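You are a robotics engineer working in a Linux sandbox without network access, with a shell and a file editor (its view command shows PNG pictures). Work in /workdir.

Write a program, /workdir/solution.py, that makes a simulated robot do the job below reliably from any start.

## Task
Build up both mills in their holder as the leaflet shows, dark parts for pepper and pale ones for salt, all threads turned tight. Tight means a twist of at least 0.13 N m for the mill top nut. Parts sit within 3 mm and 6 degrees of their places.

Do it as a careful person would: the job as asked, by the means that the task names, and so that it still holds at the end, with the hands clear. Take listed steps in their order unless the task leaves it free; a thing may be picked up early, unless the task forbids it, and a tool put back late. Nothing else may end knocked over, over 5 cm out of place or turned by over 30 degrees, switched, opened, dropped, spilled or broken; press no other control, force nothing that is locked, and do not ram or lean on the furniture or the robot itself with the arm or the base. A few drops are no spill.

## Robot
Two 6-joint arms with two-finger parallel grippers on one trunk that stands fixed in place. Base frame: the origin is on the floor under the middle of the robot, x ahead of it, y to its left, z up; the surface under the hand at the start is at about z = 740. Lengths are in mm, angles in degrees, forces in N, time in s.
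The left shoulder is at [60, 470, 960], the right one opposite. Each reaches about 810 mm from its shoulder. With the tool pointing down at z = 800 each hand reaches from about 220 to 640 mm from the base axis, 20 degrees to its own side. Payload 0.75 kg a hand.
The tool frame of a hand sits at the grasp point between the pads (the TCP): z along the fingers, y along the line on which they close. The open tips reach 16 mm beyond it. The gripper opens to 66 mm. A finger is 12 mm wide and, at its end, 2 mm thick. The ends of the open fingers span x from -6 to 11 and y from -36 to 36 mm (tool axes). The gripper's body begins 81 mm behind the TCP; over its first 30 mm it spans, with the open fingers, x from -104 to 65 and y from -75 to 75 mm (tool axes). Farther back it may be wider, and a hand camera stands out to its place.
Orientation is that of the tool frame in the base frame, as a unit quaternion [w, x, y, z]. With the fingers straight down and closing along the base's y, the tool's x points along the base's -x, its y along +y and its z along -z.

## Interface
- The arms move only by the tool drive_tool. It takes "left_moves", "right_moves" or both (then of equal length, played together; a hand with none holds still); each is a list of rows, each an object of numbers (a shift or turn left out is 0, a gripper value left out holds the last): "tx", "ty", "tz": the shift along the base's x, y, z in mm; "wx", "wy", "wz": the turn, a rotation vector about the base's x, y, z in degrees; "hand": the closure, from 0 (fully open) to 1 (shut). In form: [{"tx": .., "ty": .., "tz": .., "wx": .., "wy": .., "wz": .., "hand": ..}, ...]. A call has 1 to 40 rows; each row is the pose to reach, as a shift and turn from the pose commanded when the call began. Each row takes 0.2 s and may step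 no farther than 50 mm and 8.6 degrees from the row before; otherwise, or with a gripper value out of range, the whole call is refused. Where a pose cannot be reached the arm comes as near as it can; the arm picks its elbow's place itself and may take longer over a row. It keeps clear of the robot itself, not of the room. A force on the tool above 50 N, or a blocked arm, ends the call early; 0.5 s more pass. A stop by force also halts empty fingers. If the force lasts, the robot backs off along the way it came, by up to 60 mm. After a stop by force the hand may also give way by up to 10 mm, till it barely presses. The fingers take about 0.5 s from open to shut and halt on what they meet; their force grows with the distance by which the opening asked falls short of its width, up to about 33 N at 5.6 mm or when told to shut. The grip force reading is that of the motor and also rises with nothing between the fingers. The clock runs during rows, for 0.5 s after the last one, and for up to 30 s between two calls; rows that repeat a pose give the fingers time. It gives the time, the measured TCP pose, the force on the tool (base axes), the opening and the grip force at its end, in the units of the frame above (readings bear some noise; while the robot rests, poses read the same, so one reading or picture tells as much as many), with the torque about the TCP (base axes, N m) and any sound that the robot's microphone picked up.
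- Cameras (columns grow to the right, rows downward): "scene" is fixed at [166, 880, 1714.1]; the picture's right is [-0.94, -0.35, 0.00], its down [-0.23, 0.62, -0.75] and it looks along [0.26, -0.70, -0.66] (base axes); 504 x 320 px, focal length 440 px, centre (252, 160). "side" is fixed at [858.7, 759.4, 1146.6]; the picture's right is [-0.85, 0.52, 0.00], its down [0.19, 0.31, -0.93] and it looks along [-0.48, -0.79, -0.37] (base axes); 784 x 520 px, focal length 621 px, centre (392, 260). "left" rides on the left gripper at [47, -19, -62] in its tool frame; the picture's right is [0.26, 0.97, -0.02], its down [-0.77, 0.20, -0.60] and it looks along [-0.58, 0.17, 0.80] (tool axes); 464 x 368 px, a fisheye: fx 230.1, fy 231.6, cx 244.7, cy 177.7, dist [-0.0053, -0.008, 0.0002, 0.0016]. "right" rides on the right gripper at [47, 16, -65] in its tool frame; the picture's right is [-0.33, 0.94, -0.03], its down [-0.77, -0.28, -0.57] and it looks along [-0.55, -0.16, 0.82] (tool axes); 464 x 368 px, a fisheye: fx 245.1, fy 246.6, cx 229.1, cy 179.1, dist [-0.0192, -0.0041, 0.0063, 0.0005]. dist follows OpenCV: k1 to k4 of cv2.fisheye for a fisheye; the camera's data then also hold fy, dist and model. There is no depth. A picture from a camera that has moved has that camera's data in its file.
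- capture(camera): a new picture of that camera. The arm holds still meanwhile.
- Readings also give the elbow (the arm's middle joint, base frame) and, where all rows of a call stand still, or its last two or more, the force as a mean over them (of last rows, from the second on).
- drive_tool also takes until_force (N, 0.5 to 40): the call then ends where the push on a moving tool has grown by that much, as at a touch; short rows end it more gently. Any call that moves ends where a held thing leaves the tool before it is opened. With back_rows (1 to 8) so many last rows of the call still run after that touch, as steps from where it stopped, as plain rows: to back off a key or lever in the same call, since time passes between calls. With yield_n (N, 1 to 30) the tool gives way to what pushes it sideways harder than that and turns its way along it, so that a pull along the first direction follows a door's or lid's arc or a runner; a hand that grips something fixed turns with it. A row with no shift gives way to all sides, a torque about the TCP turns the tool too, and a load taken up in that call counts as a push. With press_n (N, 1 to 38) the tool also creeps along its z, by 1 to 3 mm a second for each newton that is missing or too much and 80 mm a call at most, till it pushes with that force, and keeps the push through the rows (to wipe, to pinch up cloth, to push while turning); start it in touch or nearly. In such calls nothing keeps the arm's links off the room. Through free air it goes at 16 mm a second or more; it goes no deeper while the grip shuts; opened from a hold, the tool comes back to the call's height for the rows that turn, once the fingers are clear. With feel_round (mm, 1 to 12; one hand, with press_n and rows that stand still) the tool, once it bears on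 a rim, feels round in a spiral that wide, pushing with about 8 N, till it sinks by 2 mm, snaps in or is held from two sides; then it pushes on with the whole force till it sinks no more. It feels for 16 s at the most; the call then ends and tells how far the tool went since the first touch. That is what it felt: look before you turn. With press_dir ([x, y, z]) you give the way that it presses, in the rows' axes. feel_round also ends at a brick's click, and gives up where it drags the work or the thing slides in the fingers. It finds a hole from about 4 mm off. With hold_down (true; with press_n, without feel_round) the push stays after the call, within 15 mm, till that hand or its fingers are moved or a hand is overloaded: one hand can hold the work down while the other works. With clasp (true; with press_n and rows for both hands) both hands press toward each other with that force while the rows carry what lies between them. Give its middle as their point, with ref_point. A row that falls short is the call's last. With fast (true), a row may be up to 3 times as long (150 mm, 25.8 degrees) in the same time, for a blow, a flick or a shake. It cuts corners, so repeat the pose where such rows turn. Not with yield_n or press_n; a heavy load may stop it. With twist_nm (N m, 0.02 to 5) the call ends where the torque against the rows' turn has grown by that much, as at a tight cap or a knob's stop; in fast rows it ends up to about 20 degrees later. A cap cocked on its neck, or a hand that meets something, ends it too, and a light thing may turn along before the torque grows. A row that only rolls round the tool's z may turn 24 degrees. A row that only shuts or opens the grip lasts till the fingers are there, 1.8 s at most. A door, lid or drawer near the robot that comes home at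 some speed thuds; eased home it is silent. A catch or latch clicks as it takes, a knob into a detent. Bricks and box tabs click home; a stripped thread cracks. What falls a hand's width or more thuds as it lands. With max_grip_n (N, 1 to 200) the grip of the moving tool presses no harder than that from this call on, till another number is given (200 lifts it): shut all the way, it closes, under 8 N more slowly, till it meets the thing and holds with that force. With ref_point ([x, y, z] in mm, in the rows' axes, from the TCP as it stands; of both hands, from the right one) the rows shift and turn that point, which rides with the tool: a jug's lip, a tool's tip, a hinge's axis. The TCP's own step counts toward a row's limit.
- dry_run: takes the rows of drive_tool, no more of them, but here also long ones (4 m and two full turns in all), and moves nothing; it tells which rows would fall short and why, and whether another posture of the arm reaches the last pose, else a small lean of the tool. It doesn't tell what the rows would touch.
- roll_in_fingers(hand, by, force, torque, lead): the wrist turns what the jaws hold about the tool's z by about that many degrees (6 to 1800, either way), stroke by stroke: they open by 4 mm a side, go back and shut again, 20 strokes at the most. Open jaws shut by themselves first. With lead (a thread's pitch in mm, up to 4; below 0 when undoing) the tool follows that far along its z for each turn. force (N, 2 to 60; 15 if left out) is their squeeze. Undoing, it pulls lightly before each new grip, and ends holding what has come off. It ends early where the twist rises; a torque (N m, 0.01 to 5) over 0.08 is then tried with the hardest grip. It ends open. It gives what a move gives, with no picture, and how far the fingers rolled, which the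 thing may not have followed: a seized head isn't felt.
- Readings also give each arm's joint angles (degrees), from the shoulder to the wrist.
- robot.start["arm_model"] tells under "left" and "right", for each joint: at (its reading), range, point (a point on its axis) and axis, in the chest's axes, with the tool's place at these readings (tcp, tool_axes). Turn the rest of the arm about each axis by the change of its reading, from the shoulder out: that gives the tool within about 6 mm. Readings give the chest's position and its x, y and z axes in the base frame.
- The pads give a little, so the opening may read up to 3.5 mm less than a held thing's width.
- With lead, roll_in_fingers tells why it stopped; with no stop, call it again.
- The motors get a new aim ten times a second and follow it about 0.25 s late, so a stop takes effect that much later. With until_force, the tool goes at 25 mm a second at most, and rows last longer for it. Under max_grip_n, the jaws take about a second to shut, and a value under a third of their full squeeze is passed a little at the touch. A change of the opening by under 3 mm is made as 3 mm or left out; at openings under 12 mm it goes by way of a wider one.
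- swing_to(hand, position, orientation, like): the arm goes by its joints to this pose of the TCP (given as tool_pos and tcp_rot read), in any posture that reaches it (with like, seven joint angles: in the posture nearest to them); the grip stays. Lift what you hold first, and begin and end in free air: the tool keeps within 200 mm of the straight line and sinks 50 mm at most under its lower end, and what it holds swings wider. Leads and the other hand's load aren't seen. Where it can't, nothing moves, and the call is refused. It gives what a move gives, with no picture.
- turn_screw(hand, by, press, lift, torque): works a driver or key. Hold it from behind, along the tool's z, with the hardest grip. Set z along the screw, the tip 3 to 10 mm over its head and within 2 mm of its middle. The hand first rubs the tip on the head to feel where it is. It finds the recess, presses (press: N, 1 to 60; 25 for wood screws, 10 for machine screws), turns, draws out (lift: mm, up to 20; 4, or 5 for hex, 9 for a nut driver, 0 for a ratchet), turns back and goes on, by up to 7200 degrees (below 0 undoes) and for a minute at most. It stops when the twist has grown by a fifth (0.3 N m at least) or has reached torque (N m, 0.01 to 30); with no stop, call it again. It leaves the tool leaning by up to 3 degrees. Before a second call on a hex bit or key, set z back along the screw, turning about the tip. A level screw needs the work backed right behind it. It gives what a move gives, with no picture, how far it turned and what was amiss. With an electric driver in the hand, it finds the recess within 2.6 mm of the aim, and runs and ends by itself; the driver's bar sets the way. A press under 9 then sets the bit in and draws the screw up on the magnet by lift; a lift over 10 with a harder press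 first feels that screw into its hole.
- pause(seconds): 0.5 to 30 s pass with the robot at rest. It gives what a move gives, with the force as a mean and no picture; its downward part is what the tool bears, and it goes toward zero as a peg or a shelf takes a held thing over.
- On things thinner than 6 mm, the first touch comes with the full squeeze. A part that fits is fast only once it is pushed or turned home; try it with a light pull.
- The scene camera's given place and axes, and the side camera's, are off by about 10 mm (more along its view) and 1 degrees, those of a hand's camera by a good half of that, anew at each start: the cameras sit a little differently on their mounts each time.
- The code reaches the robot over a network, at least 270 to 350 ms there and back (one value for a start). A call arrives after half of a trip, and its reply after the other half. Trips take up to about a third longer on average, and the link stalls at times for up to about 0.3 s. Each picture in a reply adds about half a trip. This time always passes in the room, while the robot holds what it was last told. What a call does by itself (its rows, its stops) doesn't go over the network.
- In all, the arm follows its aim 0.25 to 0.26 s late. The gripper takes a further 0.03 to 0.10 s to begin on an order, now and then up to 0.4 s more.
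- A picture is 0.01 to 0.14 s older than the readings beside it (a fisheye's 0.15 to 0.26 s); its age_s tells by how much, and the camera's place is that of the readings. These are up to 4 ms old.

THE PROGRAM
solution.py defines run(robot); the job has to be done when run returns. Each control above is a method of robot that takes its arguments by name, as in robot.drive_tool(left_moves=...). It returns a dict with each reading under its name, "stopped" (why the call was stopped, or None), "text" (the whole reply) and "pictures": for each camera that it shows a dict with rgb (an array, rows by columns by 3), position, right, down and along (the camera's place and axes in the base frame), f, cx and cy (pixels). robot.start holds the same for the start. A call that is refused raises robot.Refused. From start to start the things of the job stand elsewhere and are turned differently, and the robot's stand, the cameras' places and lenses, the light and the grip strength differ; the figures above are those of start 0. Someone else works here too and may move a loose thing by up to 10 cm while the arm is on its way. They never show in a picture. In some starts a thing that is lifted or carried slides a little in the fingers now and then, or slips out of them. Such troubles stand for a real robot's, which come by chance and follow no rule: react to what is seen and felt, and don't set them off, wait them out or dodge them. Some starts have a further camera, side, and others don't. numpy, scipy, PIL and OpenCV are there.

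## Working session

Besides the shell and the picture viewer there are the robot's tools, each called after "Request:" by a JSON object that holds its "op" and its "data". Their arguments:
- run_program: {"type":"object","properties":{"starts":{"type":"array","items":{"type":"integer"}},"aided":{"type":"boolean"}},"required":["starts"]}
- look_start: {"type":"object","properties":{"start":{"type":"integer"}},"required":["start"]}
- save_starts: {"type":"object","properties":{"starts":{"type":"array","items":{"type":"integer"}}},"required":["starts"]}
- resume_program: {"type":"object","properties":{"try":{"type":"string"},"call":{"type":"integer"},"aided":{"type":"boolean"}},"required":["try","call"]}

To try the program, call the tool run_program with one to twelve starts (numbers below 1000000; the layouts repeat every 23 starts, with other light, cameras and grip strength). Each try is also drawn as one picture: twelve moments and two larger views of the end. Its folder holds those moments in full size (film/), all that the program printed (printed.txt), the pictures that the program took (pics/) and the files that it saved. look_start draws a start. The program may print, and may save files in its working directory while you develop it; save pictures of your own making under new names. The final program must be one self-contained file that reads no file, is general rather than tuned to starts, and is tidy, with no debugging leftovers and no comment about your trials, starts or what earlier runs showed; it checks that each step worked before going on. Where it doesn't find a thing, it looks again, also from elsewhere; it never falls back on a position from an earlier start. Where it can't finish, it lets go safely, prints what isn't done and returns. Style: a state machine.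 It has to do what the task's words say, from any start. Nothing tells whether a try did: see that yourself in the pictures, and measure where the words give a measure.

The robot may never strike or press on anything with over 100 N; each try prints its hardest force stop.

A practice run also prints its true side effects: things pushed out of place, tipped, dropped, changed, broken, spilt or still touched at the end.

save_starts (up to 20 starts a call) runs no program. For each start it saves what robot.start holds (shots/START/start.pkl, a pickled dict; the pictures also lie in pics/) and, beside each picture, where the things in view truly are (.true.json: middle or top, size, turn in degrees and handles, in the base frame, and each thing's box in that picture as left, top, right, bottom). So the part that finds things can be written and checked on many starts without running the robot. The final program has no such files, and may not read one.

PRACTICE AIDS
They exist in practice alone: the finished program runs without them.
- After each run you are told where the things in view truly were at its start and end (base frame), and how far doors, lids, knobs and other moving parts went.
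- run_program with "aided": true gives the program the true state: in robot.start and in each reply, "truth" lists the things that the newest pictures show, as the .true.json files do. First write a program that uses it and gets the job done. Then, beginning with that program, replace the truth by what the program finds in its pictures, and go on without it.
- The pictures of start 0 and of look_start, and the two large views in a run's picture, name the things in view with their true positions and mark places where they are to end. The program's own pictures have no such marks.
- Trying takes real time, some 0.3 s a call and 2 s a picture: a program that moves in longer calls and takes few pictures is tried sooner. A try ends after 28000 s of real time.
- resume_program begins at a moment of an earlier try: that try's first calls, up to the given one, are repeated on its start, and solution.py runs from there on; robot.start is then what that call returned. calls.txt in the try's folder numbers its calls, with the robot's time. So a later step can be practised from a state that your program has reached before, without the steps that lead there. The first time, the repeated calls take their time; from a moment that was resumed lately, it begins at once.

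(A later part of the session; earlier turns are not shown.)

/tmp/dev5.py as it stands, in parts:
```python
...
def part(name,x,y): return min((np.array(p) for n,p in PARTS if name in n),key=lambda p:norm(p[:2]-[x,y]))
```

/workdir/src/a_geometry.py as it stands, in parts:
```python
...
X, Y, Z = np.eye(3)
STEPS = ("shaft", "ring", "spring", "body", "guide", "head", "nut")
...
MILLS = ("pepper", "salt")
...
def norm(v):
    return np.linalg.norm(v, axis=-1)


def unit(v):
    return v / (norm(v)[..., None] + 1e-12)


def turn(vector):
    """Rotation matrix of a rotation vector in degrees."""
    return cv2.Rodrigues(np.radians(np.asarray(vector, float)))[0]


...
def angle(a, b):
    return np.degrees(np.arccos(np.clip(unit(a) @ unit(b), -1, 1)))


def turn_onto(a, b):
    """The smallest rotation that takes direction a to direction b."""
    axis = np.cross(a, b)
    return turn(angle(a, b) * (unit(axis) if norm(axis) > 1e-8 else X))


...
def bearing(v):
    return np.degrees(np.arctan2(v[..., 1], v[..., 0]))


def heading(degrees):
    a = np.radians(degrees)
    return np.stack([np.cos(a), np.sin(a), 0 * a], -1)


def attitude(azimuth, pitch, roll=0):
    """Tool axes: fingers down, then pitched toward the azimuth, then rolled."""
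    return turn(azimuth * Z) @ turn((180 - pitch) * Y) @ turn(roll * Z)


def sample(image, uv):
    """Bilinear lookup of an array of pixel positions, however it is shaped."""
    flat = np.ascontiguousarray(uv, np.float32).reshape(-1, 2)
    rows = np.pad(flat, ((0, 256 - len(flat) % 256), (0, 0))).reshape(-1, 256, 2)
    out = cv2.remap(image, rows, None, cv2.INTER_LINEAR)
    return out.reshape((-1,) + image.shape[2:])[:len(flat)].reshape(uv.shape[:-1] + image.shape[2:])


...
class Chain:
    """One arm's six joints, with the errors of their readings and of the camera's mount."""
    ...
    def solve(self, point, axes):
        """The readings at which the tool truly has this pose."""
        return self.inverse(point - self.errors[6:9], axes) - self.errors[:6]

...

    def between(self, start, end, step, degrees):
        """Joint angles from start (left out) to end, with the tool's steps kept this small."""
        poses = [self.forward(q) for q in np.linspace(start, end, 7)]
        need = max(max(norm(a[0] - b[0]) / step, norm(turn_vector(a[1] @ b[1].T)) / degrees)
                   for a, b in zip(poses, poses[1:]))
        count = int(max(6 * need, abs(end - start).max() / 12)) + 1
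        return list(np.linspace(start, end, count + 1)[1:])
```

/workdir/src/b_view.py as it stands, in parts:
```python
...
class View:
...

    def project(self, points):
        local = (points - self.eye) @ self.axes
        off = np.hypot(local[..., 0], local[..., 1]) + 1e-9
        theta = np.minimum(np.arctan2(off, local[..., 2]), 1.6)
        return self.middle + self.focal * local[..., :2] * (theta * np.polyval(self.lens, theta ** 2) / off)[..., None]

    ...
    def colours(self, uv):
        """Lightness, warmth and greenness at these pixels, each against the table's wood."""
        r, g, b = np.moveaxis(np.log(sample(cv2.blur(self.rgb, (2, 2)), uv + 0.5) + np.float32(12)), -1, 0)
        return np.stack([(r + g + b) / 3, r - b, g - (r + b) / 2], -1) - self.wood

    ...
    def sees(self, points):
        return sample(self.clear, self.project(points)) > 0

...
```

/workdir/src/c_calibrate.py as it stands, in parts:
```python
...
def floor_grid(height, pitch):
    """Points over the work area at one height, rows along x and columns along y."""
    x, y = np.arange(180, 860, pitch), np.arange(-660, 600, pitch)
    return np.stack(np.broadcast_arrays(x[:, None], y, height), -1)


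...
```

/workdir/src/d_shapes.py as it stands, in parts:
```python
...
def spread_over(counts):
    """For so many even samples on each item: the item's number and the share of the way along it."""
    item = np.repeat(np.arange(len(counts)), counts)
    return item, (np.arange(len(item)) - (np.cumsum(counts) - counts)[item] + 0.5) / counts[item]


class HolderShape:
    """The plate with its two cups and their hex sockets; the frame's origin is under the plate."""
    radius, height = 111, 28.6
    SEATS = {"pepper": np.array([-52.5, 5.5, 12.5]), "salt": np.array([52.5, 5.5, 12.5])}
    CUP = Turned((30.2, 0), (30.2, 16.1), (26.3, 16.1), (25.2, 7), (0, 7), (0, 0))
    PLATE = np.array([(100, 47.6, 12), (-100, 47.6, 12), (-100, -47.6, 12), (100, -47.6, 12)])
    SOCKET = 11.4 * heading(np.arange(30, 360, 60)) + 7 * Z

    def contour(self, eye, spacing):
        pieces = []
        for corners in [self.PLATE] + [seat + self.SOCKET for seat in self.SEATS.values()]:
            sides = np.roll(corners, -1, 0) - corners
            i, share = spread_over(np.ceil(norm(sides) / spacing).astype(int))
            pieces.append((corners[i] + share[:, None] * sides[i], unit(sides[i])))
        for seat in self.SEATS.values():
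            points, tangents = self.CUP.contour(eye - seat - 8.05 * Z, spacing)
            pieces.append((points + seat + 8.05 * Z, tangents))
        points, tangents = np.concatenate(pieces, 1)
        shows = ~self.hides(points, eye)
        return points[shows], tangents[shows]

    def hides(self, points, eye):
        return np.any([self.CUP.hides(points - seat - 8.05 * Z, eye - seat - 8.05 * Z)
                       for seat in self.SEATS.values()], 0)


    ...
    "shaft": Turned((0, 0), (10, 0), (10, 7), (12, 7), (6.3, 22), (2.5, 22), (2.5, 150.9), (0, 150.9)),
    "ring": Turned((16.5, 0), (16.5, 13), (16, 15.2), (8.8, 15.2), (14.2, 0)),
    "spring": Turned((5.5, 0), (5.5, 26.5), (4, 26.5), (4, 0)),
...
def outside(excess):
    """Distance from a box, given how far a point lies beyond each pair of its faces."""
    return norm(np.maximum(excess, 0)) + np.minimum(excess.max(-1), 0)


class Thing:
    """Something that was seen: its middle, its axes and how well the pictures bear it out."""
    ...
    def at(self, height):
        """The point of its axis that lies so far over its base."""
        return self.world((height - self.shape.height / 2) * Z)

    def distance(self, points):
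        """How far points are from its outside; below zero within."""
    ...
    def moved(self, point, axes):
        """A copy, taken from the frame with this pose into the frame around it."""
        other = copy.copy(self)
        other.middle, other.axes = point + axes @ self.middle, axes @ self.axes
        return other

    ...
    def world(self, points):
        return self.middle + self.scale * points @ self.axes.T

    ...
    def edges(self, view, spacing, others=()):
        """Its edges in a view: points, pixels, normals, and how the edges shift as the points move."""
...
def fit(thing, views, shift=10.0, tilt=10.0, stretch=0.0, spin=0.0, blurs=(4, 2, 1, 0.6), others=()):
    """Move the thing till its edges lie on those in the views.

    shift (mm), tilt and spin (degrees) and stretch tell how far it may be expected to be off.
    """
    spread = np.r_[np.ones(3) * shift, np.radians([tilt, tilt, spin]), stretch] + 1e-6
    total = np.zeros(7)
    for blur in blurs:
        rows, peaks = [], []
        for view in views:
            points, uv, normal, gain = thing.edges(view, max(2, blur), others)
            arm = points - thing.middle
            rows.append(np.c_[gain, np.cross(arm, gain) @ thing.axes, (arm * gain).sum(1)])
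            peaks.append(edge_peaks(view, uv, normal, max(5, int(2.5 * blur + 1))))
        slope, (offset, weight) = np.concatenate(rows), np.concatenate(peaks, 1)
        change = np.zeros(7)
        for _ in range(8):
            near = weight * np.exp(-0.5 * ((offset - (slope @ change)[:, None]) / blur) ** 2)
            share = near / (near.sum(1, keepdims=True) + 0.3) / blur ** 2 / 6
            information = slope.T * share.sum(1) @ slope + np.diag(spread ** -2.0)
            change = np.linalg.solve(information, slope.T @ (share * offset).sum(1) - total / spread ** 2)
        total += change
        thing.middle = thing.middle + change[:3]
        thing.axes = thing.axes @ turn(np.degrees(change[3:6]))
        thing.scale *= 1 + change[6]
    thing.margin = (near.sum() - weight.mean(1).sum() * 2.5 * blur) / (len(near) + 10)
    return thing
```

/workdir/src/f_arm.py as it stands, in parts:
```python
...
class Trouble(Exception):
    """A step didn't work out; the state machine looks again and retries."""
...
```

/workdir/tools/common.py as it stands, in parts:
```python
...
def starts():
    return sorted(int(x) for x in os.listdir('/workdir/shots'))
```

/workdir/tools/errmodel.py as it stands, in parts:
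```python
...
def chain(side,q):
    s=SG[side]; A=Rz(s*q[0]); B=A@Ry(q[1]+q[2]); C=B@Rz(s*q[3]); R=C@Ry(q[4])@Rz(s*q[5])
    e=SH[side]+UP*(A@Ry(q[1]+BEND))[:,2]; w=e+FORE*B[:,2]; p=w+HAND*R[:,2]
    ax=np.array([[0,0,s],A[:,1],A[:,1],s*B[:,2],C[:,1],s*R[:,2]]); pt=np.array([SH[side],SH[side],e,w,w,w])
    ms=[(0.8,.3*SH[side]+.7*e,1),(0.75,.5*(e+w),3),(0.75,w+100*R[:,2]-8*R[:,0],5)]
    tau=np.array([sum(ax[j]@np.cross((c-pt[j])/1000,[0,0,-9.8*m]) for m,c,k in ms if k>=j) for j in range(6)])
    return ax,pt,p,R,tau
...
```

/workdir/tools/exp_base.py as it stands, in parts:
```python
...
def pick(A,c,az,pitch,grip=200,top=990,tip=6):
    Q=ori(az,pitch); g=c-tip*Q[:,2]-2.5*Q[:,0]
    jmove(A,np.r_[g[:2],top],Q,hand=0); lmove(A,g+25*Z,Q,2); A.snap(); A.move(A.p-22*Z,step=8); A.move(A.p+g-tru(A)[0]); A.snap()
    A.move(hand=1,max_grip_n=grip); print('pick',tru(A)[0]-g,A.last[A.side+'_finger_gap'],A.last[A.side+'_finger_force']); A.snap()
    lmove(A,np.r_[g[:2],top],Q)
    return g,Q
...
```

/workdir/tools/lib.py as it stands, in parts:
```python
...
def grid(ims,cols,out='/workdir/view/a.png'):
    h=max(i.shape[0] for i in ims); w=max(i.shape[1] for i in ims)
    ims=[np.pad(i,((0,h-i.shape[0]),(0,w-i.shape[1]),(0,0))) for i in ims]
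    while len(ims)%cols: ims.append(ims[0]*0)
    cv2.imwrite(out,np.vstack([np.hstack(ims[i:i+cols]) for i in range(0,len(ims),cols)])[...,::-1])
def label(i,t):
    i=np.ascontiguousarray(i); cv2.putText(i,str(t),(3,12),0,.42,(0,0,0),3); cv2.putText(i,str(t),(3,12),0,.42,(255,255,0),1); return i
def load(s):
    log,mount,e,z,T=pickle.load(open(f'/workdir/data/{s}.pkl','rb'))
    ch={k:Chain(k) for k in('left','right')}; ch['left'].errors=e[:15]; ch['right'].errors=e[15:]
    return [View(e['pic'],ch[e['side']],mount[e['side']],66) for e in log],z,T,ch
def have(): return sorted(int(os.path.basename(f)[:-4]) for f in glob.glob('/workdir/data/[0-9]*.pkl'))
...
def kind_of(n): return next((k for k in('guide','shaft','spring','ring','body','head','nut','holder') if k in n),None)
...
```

```bash
cd /workdir && python3 - <<'E'
import re
s=open('src/d_shapes.py').read()
a=s.index('class HolderShape:'); b=s.index('    "ring": Turned')
s=s[:a]+'''def along_lines(starts, ends, spacing):
    """Points and tangents on straight edges."""
    i, share = spread_over(np.ceil(norm(ends - starts) / spacing).astype(int))
    return starts[i] + share[:, None] * (ends - starts)[i], unit(ends - starts)[i]


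class Keyed(Turned):
    """A turned solid that is six-sided between two heights: a shaft's foot, or the socket for it."""

    def __init__(self, corner, low, high, *section):
        super().__init__(*section)
        self.corner, self.high = corner, high - self.height / 2
        ring = corner * heading(np.arange(30, 360, 60)) + (low - self.height / 2) * Z
        self.lines = np.r_[ring, ring], np.r_[np.roll(ring, 1, 0), ring + (high - low) * Z]

    def contour(self, eye, spacing):
        points, tangents = super().contour(eye, spacing)
        keep = (norm(points[:, :2]) > self.corner) | (points[:, 2] > self.high + 0.1)
        flats = np.array(along_lines(*self.lines, spacing))
        return np.concatenate([(points[keep], tangents[keep]), flats[:, ~self.hides(flats[0], eye)]], 1)


class HolderShape:
    """The plate with its two cups; the frame's origin is under the plate."""
    radius, height = 111, 28.6
    CUP = Keyed(11.4, 7, 7, (30.2, 0), (30.2, 16.1), (26.3, 16.1), (25.2, 7), (0, 7), (0, 0))
    CUPS = {"pepper": np.array([-52.5, 5.5, 20.55]), "salt": np.array([52.5, 5.5, 20.55])}
    PLATE = np.array([(100, 47.6, 12), (-100, 47.6, 12), (-100, -47.6, 12), (100, -47.6, 12)])

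    def __init__(self):
        self.skin = np.concatenate([self.rim(3)[0]] + [cup + self.CUP.skin for cup in self.CUPS.values()])

    def rim(self, spacing):
        return along_lines(self.PLATE, np.roll(self.PLATE, 1, 0), spacing)

    def contour(self, eye, spacing):
        pieces = [self.rim(spacing)]
        for cup in self.CUPS.values():
            points, tangents = self.CUP.contour(eye - cup, spacing)
            pieces.append((points + cup, tangents))
        points, tangents = np.concatenate(pieces, 1)
        shows = ~self.hides(points, eye)
        return points[shows], tangents[shows]

    def hides(self, points, eye):
        return np.any([self.CUP.hides(points - cup, eye - cup) for cup in self.CUPS.values()], 0)


SHAPES = {
    "holder": HolderShape(),
    "cup": HolderShape.CUP,
    "shaft": Keyed(10.3, 0, 5.8, (0, 0), (9.3, 0), (9.3, 5.8), (11.6, 5.8), (6.3, 22), (2.5, 22),
                   (2.5, 150.9), (0, 150.9)),
'''+s[b:]
s=s.replace('''np.c_[gain, np.cross''','''np.c_[gain @ thing.axes, np.cross''').replace("thing.middle + change[:3]","thing.middle + thing.axes @ change[:3]")
s=s.replace("shift (mm), tilt and spin (degrees) and stretch tell","shift (mm, along its own axes), tilt and spin (degrees) and stretch tell")
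open('src/d_shapes.py','w').write(s)
s=open('src/b_view.py').read()
s=s.replace('''    def project(self, points):''','''    def from_tool(self):
        """The same view, placed in the tool frame."""
        view = copy.copy(self)
        view.eye, view.axes = (self.eye - self.tool) @ self.tool_axes, self.tool_axes.T @ self.axes
        return view

    def project(self, points):''')
open('src/b_view.py','w').write(s)
E
cat > src/g_plan.py <<'E'


# ---------------------------------------------------------------- planning

# Boxes round a finger (y from its pad) and round the gripper's body and cameras: x, y and z, from and to.
FINGER_BOXES = np.reshape([(-4, 10, 0, 6, 4, 15.5), (-10, 16, 1, 13, -15, 4),
                           (-17, 22, 3, 20, -35, -15), (-22, 32, 3, 27, -81, -35)], (-1, 3, 2))
BODY_BOXES = np.reshape([(-35, 40, -80, 80, -115, -78), (-45, 45, -45, 45, -240, -110),
                         (-108, -30, -30, 30, -145, -88), (32, 70, -42, 42, -115, -54)], (-1, 3, 2))
CORNERS = np.array(list(itertools.product((0, 1), repeat=3)))

# For each kind of part: the heights at which it may be pinched, with its width there, and the best pitch.
PINCHES = {"shaft": ({42: 5, 58: 5}, 42), "ring": ({9: 33}, 25), "spring": ({17: 11}, 30),
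           "body": ({86: 47, 52: 42}, 10), "guide": ({11: 16.4}, 10), "head": ({15: 46.8}, 10), "nut": ({10: 23.6}, 0)}
# How high each part's base sits over the floor of the cup's socket.
SEATS = {"shaft": 0, "ring": 7, "spring": 22, "body": 7, "guide": 101, "head": 107, "nut": 141.3}


class Grip:
    """A way to hold a part; `part` is that part in the tool frame."""

    def __init__(self, thing, height, pitch):
        self.height, self.pitch = height, pitch
        self.width = PINCHES[thing.kind][0][height] * thing.scale
        self.open = min(66, self.width + 20)
        self.part = Thing(thing.kind, [0, 0, 0], attitude(0, pitch).T, thing.scale)
        self.part.middle = [3 if pitch else 0, 0, 12] - self.part.at(height)
        self.part.shade, self.part.buried = thing.shade, -np.inf

    def tool(self, middle, axes):
        """The tool's pose when the part has this one."""
        axes = axes @ self.part.axes.T
        return middle - axes @ self.part.middle, axes


class Room:
    """All that a hand must keep clear of: the things, the table, the robot's stand, the leaflet and the wall."""

    def __init__(self, table, things, farthest=0):
        self.table, self.back = table, max(650, farthest + 30)
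        self.points = np.concatenate([t.world(t.shape.skin[::1 + len(t.shape.skin) // 150]) for t in things])

    def clearance(self, chain, point, axes, gap, held=None):
        boxes = np.r_[FINGER_BOXES + gap / 2 * Y[:, None], BODY_BOXES]
        corners = boxes[:, np.arange(3), CORNERS]
        x, y, z = np.moveaxis(point + np.stack([corners, corners * [1, -1, 1]], 1) @ axes.T - self.table * Z, -1, 0)
        free = [8 + z[0].min() * 2, z[1:4].min(), z[4:].min() - 6, (self.back + 0.6 * z - x).min(), 600 + y.min(),
                np.maximum(x - 210, z - 90).min(), np.hypot(x - 40, y).min() - 80]
        wrist = point - chain.HAND * axes[:, 2]
        way = unit(chain.shoulder - wrist)
        free.append(norm(self.points - wrist - np.outer(np.maximum((self.points - wrist) @ way, 0), way)).min() - 45)
        local = (self.points - point) @ axes
        local = local[norm(local + 50 * Z) < 200]
        if held:
            free += [held.distance(local).min(initial=99), held.moved(point, axes).floor - self.table - 20]
        local[:, 1] = abs(local[:, 1])
        free.append(outside(abs(local[:, None] - boxes.mean(2)) - np.ptp(boxes, axis=2) / 2).min(initial=99))
        return min(free)

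    def ease(self, chain, poses, gap):
        """How comfortable the worst of these tool poses is, up to 1; not above 0 where one can't be had."""
        slack = min(chain.slack(chain.solve(*pose)) for pose in poses) / 12
        if slack <= 0:
            return slack
        return min(1, slack, min(self.clearance(chain, *pose, gap) for pose in poses) / 10)

    def route(self, chain, start, end, gap, held, random):
        """A clear joint path. An empty hand goes high; a part that is held upright stays so."""
        ends = [chain.pose(start), chain.pose(end)]
        need = min([16] + [self.clearance(chain, *pose, gap, held) - 2 for pose in ends])
        level = held and all(angle(axes @ held.axis, Z) < 25 for _, axes in ends)
        high = 0 if held or abs(end - start).max() < 15 else self.table + 210
        for size in np.linspace(0, 1, 120):
            stops = [start]
            for point, axes in ends:
                point = np.r_[point[:2], max(point[2], high)] + size * (random.normal(0, 50, 3) + random.uniform(0, 300) * Z)
                stops.append(chain.within_reach(point, axes))
            path = [q for a, b in zip(stops, stops[1:] + [end]) for q in chain.between(a, b, 20, 7)]
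            poses = [chain.pose(q) for q in path]
            if level:
                poses[:-1] = [(point, turn_onto(axes @ held.axis, Z) @ axes) for point, axes in poses[:-1]]
                path = [chain.solve(*pose) for pose in poses]
            if (abs(np.diff([start] + path, axis=0)).max() < 40 and min(map(chain.slack, path)) > (-8 if level else -14)
                    and all(self.clearance(chain, *pose, gap, held) > need for pose in poses)):
                return path
        raise Trouble("no clear way for the hand")


def spins(axis, step=15, first=0):
    """Axes of a round part that has this axis, all the way round."""
    upright = turn(bearing(axis) * Z) @ turn(angle(axis, Z) * Y)
    return [upright @ turn((first + a) * Z) for a in range(0, 360, step)]


def ways_to_pick(room, chain, grip, thing):
    """(ease, tool pose) of the ways in which this arm gets this grip."""
    for axes in spins(thing.axis):
        point, axes = grip.tool(thing.middle, axes)
        if abs(axes[2, 1]) < 0.3 and axes[2, 2] < -0.4:
            ease = room.ease(chain, [(point, axes), (point - 40 * axes[:, 2], axes), (point + 20 * Z, axes)], grip.open)
            if ease > 0:
                yield ease, (point, axes)


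def ways_to_put(room, chain, grip, seat, entry, choices):
    """(ease, part's axes, drop) of the ways to bring the part down to its seat from `entry` above it."""
    drops = range(6, 70, 12) if entry > 100 and seat.kind in ("ring", "spring") else [0]
    for axes in choices:
        point, tool = grip.tool(seat.middle, axes)
        above = room.ease(chain, [(point + (entry + 12) * Z, tool)], grip.width)
        for drop in drops if above > 0 else []:
            ease = 2 * room.ease(chain, [(point + drop * Z, tool)], grip.width + 8)
            if ease > 0:
                yield min(above, ease) - drop / 150, axes, drop
                break


def grips(thing):
    pitches = range(-90, 91, 10) if thing.tilt > 40 else [-30, -15, 0, 10, 20, 30, 36, 42]
    if thing.kind == "shaft":
        pitches = range(30, 91 if thing.tilt > 40 else 61, 6)
    return [Grip(thing, height, pitch) for height in PINCHES[thing.kind][0] for pitch in pitches]


def best_transfer(pick_room, put_room, arms, thing, seat, entry, choices, random):
    """The best (score, arm, grip, tool pose) to take a part so that it can be put on this seat."""
    heights, pitch = PINCHES[thing.kind]
    best = (-np.inf,)
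    liked = [(random.normal(0, 0.03) - abs(grip.pitch - pitch) / 100 - 0.2 * list(heights).index(grip.height), arm, grip)
             for arm in arms for grip in choices]
    for liking, arm, grip in sorted(liked, key=lambda entry: -entry[0]):
        picks = list(ways_to_pick(pick_room, arm.chain, grip, thing)) if liking + 2 > best[0] else []
        puts = list(ways_to_put(put_room, arm.chain, grip, seat, entry, spins(seat.axis, 20))) if picks else []
        if puts:
            ease, pose = max(picks, key=lambda pick: pick[0] + random.normal(0, 0.03))
            best = max(best, (liking + ease + max(put[0] for put in puts), arm, grip, pose), key=lambda entry: entry[0])
    return best
E
python3 - <<'E'
s=open('/workdir/src/a_geometry.py').read()
s=s.replace('''    def between(self''','''    def within_reach(self, point, axes):
        """Joint angles for a pose, drawn in toward the shoulder if the arm is too short for it."""
        wrist = point - self.HAND * axes[:, 2] - self.shoulder
        spare = np.sqrt(max(595 ** 2 - wrist[2] ** 2, 1e4)) - norm(wrist[:2])
        return self.solve(point + min(spare, 0) * heading(bearing(wrist)), axes)

    def between(self''')
open('/workdir/src/a_geometry.py','w').write(s)
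E
cat > tools/t_plan.py <<'E'
from lib import *
class A:
    def __init__(s,side): s.chain=Chain(side); s.side=side
arms=[A('left'),A('right')]; rnd=np.random.default_rng(0)
for s in map(int,sys.argv[1:]):
    T=json.load(open(f'/workdir/data/layout{s}.json')); h=T[0]; k=h['size'][0]/200; table=h['foot_top_z'][0]; t0=time.time()
    H=Thing('holder',[320,0,table],np.eye(3),k)
    loose=[Thing(kind_of(t['name']),t['centre'],turn(rnd.uniform(0,360)*Z)@turn(t.get('tilt',0)*Y),k) for t in T[1:] if kind_of(t['name'])]
    stacks={m:[Thing('cup',H.world(c),H.axes,k)] for m,c in HolderShape.CUPS.items()}; o=[]
    for kind in STEPS:
        for m in MILLS:
            th=[t for t in loose if t.kind==kind][0]; loose.remove(th); st=stacks[m]
            seat=Thing(kind,st[0].at(SEATS[kind]+th.shape.height/2),H.axes,k); entry=(16 if kind=='shaft' else 150.9-SEATS[kind])*k
            room=Room(table,[H]+loose+sum(stacks.values(),[]),th.middle[0])
            b=best_transfer(room,room,arms,th,seat,entry,grips(th),rnd); st.append(seat)
            o.append(f'{kind[:2]}:'+(f'{b[0]:.1f}/{b[2].pitch}'+('h' if b[2].height in(58,52) else '') if len(b)>1 else 'NONE')+('L' if th.tilt>40 else ''))
    print(s,round(time.time()-t0),*o)
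E
cd tools; export OMP_NUM_THREADS=1 OPENBLAS_NUM_THREADS=1; echo 0 1 2 3 27 5 6 7 8 9 10 11 12 13 14 38 16 17 18 19 20 21 22 | xargs -n6 -P2 python3 t_plan.py
```

```text
0 2 sh:1.4/48 sh:2.0/42 ri:1.7/20 ri:1.7/20 sp:1.9/42 sp:1.9/30 bo:1.9/20 bo:2.0/10 gu:1.7/10 gu:1.7/20 he:2.0/10 he:2.0/10 nu:2.0/0 nu:2.0/0
1 2 sh:2.0/42 sh:2.0/42 ri:1.7/30 ri:1.7/30 sp:2.0/30 sp:2.0/30 bo:2.0/10 bo:2.0/10 gu:1.8/20 gu:1.7/30 he:2.0/10 he:2.0/10 nu:2.0/0 nu:1.7/30
2 1 sh:2.0/42 sh:2.0/42 ri:1.7/42 ri:NONE sp:1.9/36 sp:2.0/30 bo:2.0/10 bo:1.9/20 gu:1.9/20 gu:1.9/20 he:2.1/10 he:2.0/10 nu:1.9/10 nu:1.9/10
3 2 sh:2.0/42 sh:2.0/42 ri:1.7/30 ri:1.7/30 sp:2.0/30 sp:1.7/30 bo:2.0/10 bo:2.0/10 gu:1.8/20 gu:1.8/0 he:2.0/10 he:2.0/10 nu:2.0/0 nu:2.0/0
27 2 sh:2.0/42 sh:2.0/42 ri:1.7/30 ri:1.8/36 sp:1.9/36 sp:2.0/36 bo:2.0/10 bo:1.3/80L gu:1.8/20 gu:1.8/0 he:2.0/10 he:2.0/10 nu:2.0/0 nu:1.8/20
5 2 sh:2.0/42 sh:2.0/42 ri:1.7/30 ri:0.7/20 sp:1.9/30 sp:1.8/30 bo:2.0/10 bo:2.0/10 gu:1.9/0 gu:1.8/20 he:2.0/10 he:2.0/10 nu:1.9/-15 nu:1.9/0
6 2 sh:2.0/42 sh:2.0/48 ri:1.7/30 ri:1.8/30 sp:1.9/30 sp:2.0/30 bo:2.0/10 bo:1.9/20 gu:1.7/10 gu:1.7/20 he:2.0/10 he:2.0/10 nu:2.0/0 nu:1.9/10
7 1 sh:2.0/42 sh:2.0/42 ri:1.8/36 ri:1.8/36 sp:2.0/30 sp:2.0/30 bo:2.0/10 bo:1.5/50L gu:1.8/20 gu:1.7/0 he:2.0/10 he:2.0/10 nu:1.9/0 nu:1.8/30
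8 2 sh:1.8/54 sh:2.0/42 ri:1.7/30 ri:1.8/30 sp:NONE sp:1.9/30 bo:2.0/10 bo:NONEL gu:1.9/20 gu:1.8/20 he:2.0/10 he:2.0/10 nu:2.0/0 nu:1.3/70L
9 2 sh:2.0/42 sh:2.0/42 ri:1.6/30 ri:0.9/30 sp:2.0/30 sp:2.0/30 bo:2.0/10 bo:2.1/10 gu:1.8/20 gu:1.7/10 he:2.0/10 he:2.1/10 nu:2.0/0 nu:1.9/10
10 2 sh:2.0/42 sh:2.0/42 ri:1.7/20 ri:1.6/20 sp:1.6/30 sp:1.9/30 bo:2.0/10 bo:1.4/70L gu:1.8/20 gu:1.7/10 he:2.0/10 he:2.0/10 nu:1.9/-15 nu:2.0/0
11 2 sh:2.1/42 sh:1.1/48 ri:1.8/30 ri:1.8/30 sp:2.0/36 sp:2.0/30 bo:2.0/10 bo:1.5/42 gu:1.6/36 gu:1.8/0 he:1.9/20 he:2.0/10 nu:1.3/36 nu:1.8/-15
18 2 sh:2.0/42 sh:2.1/42 ri:1.7/42 ri:1.7/30 sp:1.9/36 sp:2.0/30 bo:2.0/10 bo:2.0/10 gu:1.9/20 gu:1.8/0 he:2.0/10 he:2.0/10 nu:2.0/0 nu:1.7/30
19 1 sh:2.0/42 sh:2.0/36 ri:1.8/36 ri:NONE sp:2.0/30 sp:2.0/30 bo:2.0/10 bo:2.0/10 gu:1.8/20 gu:1.7/20 he:2.0/10 he:2.0/10 nu:2.0/0 nu:1.9/-15
20 2 sh:1.5/42h sh:2.0/42 ri:1.6/30 ri:1.7/36 sp:1.9/30 sp:2.0/30 bo:2.0/10 bo:2.0/10 gu:1.8/20 gu:1.7/20 he:2.0/10 he:2.0/10 nu:2.0/0 nu:1.9/10
21 2 sh:1.6/42 sh:2.0/42 ri:1.8/30 ri:1.7/30 sp:1.9/36 sp:1.9/36 bo:1.9/20 bo:2.0/10 gu:1.8/20 gu:1.8/20 he:1.9/20 he:2.0/10 nu:2.0/0 nu:1.9/10
22 1 sh:1.3/54 sh:2.0/36 ri:1.7/30 ri:1.6/30 sp:2.0/30 sp:2.0/30 bo:2.0/10 bo:1.9/20 gu:1.8/20 gu:1.8/10 he:2.0/10 he:2.0/10 nu:2.0/0 nu:2.0/0
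12 2 sh:2.0/42 sh:2.0/42 ri:1.7/30 ri:1.8/36 sp:1.9/30 sp:1.9/30 bo:2.0/10 bo:2.0/10 gu:1.8/20 gu:1.8/20 he:2.0/10 he:2.0/10 nu:2.0/0 nu:2.0/0
13 2 sh:2.1/42 sh:2.0/42 ri:1.7/30 ri:1.6/30 sp:1.9/30 sp:1.6/20 bo:2.0/10 bo:NONEL gu:1.9/20 gu:1.8/20 he:2.0/10 he:2.0/10 nu:2.0/0 nu:1.9/10
14 2 sh:2.0/42 sh:2.0/42 ri:1.8/36 ri:1.8/36 sp:2.0/30 sp:1.9/30 bo:2.0/10 bo:1.8/30 gu:1.9/20 gu:1.8/0 he:2.1/10 he:2.0/10 nu:2.0/0 nu:1.9/10
38 2 sh:2.0/42 sh:1.8/36h ri:1.6/30 ri:1.5/10 sp:1.9/30 sp:1.4/42 bo:2.0/10 bo:1.4/50hL gu:1.8/20 gu:1.8/0 he:2.0/10 he:2.0/10 nu:1.9/10 nu:2.0/0
16 2 sh:1.1/42h sh:2.0/42 ri:1.5/20 ri:1.7/36 sp:1.9/30 sp:1.9/30 bo:1.9/20 bo:2.0/10 gu:1.8/20 gu:1.7/0 he:1.9/20 he:2.0/10 nu:0.9/36 nu:2.0/0
17 1 sh:2.0/42 sh:0.8/54h ri:NONE ri:1.4/10 sp:1.6/36 sp:2.0/30 bo:2.0/10 bo:1.9/20 gu:1.9/20 gu:1.9/10 he:1.9/20 he:2.0/10 nu:2.0/0 nu:1.8/-15
```

```bash
cd /workdir && cat > /tmp/bare.py <<'E'
import sys; sys.path.insert(0,'tools')
from lib import *
st=pickle.load(open('shots/5/start.pkl','rb')); m=st['arm_model']['right']; print([j['range'] for j in (m['joints'] if 'joints' in m else m)])
o=[]
for s in have():
    V,z,T,ch=load(s); P=floor_grid(z+3,4)
    seen=np.array([v.sees(P)&(norm(P-v.eye)<480) for v in V]); col=np.array([v.colours(v.project(P)) for v in V])
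    wood=(col[...,1]>-.17)&(col[...,1]<.4)&(col[...,0]>-1.)&(col[...,2]>-.15)
    o.append(label(np.uint8(np.dstack([255*(wood&seen).sum(0)/(seen.sum(0)+.01)]*2+[np.minimum(255,80*seen.sum(0))]))[::-1,::-1],s))
grid(o,4)
E
python3 /tmp/bare.py
```

```text
Traceback (most recent call last):
  File "/tmp/bare.py", line 3, in <module>
    st=pickle.load(open('shots/5/start.pkl','rb')); m=st['arm_model']['right']; print([j['range'] for j in (m['joints'] if 'joints' in m else m)])
                                                                                       ~^^^^^^^^^
TypeError: string indices must be integers, not 'str'
```

View /workdir/view/a.png

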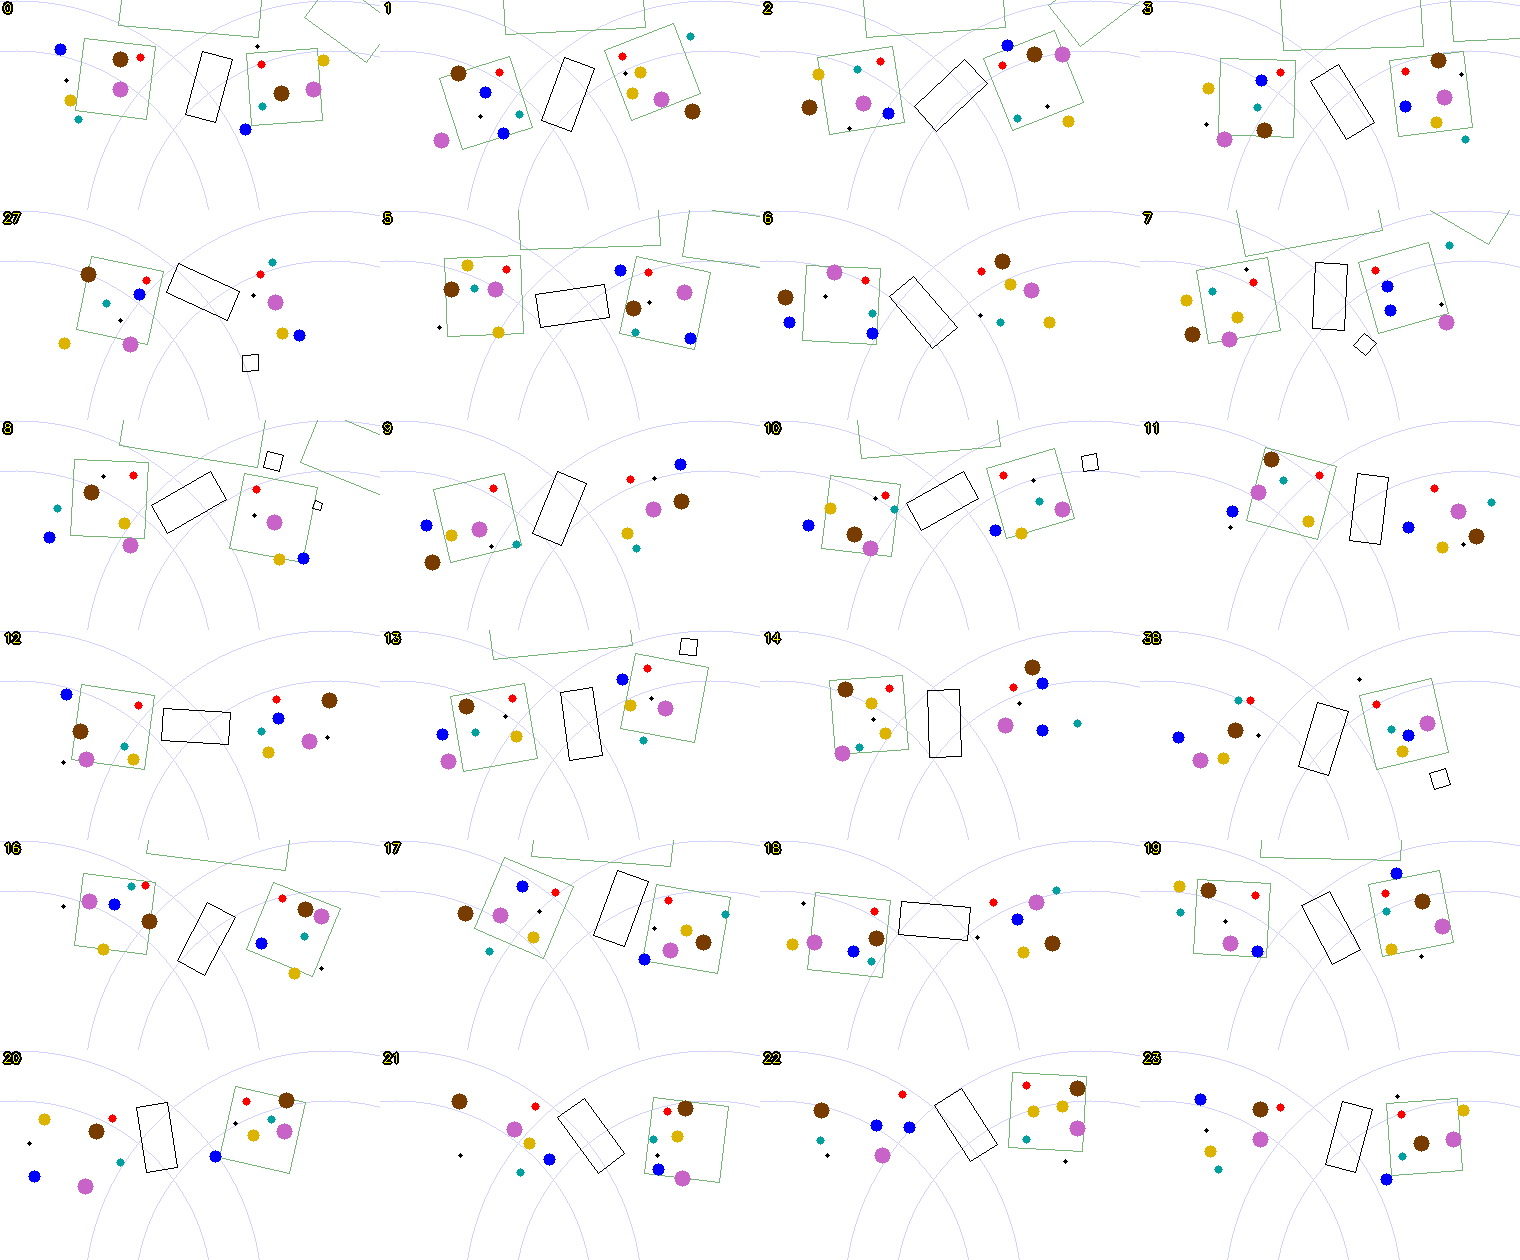

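```bash
cd /workdir && sed -i "s/print(\[j\['range'\].*/import re; print(re.findall(r\"'range': (\\\\[.*?\\\\])\",str(m)))/" /tmp/bare.py && python3 /tmp/bare.py && echo done
```

```text
['[[-175.0, 175.0]']
done
```

View /workdir/view/a.png

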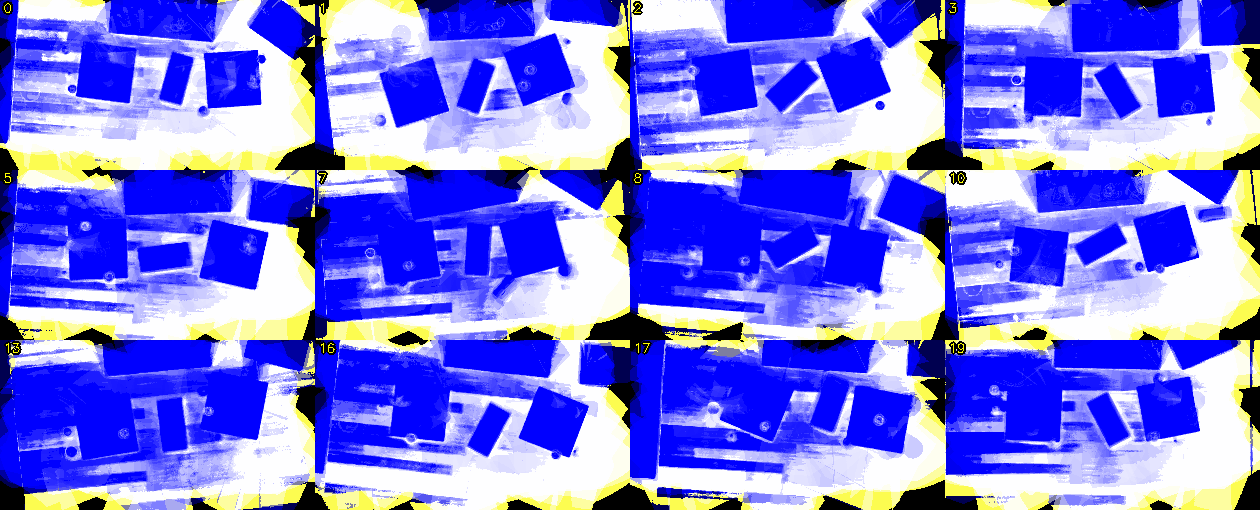

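```bash
cd /workdir && python3 -c "
import pickle
print(pickle.load(open('shots/5/start.pkl','rb'))['arm_model']['right']['range'])"
```

```text
[[-175.0, 175.0], [-104.0, 70.0], [0.0, 0.0], [2.0, 178.0], [-175.0, 175.0], [-105.0, 126.0], [-175.0, 175.0]]
```

```bash
cd /workdir && cat > /tmp/bare.py <<'E'
import sys,warnings; sys.path.insert(0,'tools'); warnings.simplefilter('ignore')
from lib import *
o=[]
for s in (0,7,8,13,17):
    V,z,T,ch=load(s); P=floor_grid(z+3,4)
    seen=np.array([v.sees(P)&(norm(P-v.eye)<480) for v in V]); col=np.array([v.colours(v.project(P))+v.wood for v in V]); print(s,[np.median([v.wood for v in V if v.chain.side==k],0) for k in ch])
    col[~seen]=np.nan; m=np.nanmedian(col,0); rgb=np.array([sample(v.rgb,v.project(P)) for v in V],float); rgb[~seen]=np.nan
    red=np.nanmedian((col-np.array([v.wood for v in V])[:,None,None])@[0,.5,-1],0)
    o+=[label(np.uint8(np.nanmedian(rgb,0))[::-1,::-1],s)]+[cv2.applyColorMap(np.uint8(np.clip(x,0,1)*255),cv2.COLORMAP_JET)[::-1,::-1,::-1] for x in ((m[...,1]+.2),(m@[0,.5,-1]+.25)*2,(red+.4)*2)]
grid(o,4)
E
python3 /tmp/bare.py
```

```text
0 [array([5.05, 0.38, 0.11]), array([5.05, 0.38, 0.11])]
7 [array([5.18, 0.73, 0.08]), array([4.98, 0.75, 0.12])]
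8 [array([5.12, 0.72, 0.13]), array([5.13, 0.75, 0.22])]
13 [array([5.24, 0.73, 0.16]), array([4.99, 0.91, 0.25])]
17 [array([5.09, 0.59, 0.09]), array([5.01, 0.75, 0.07])]
```

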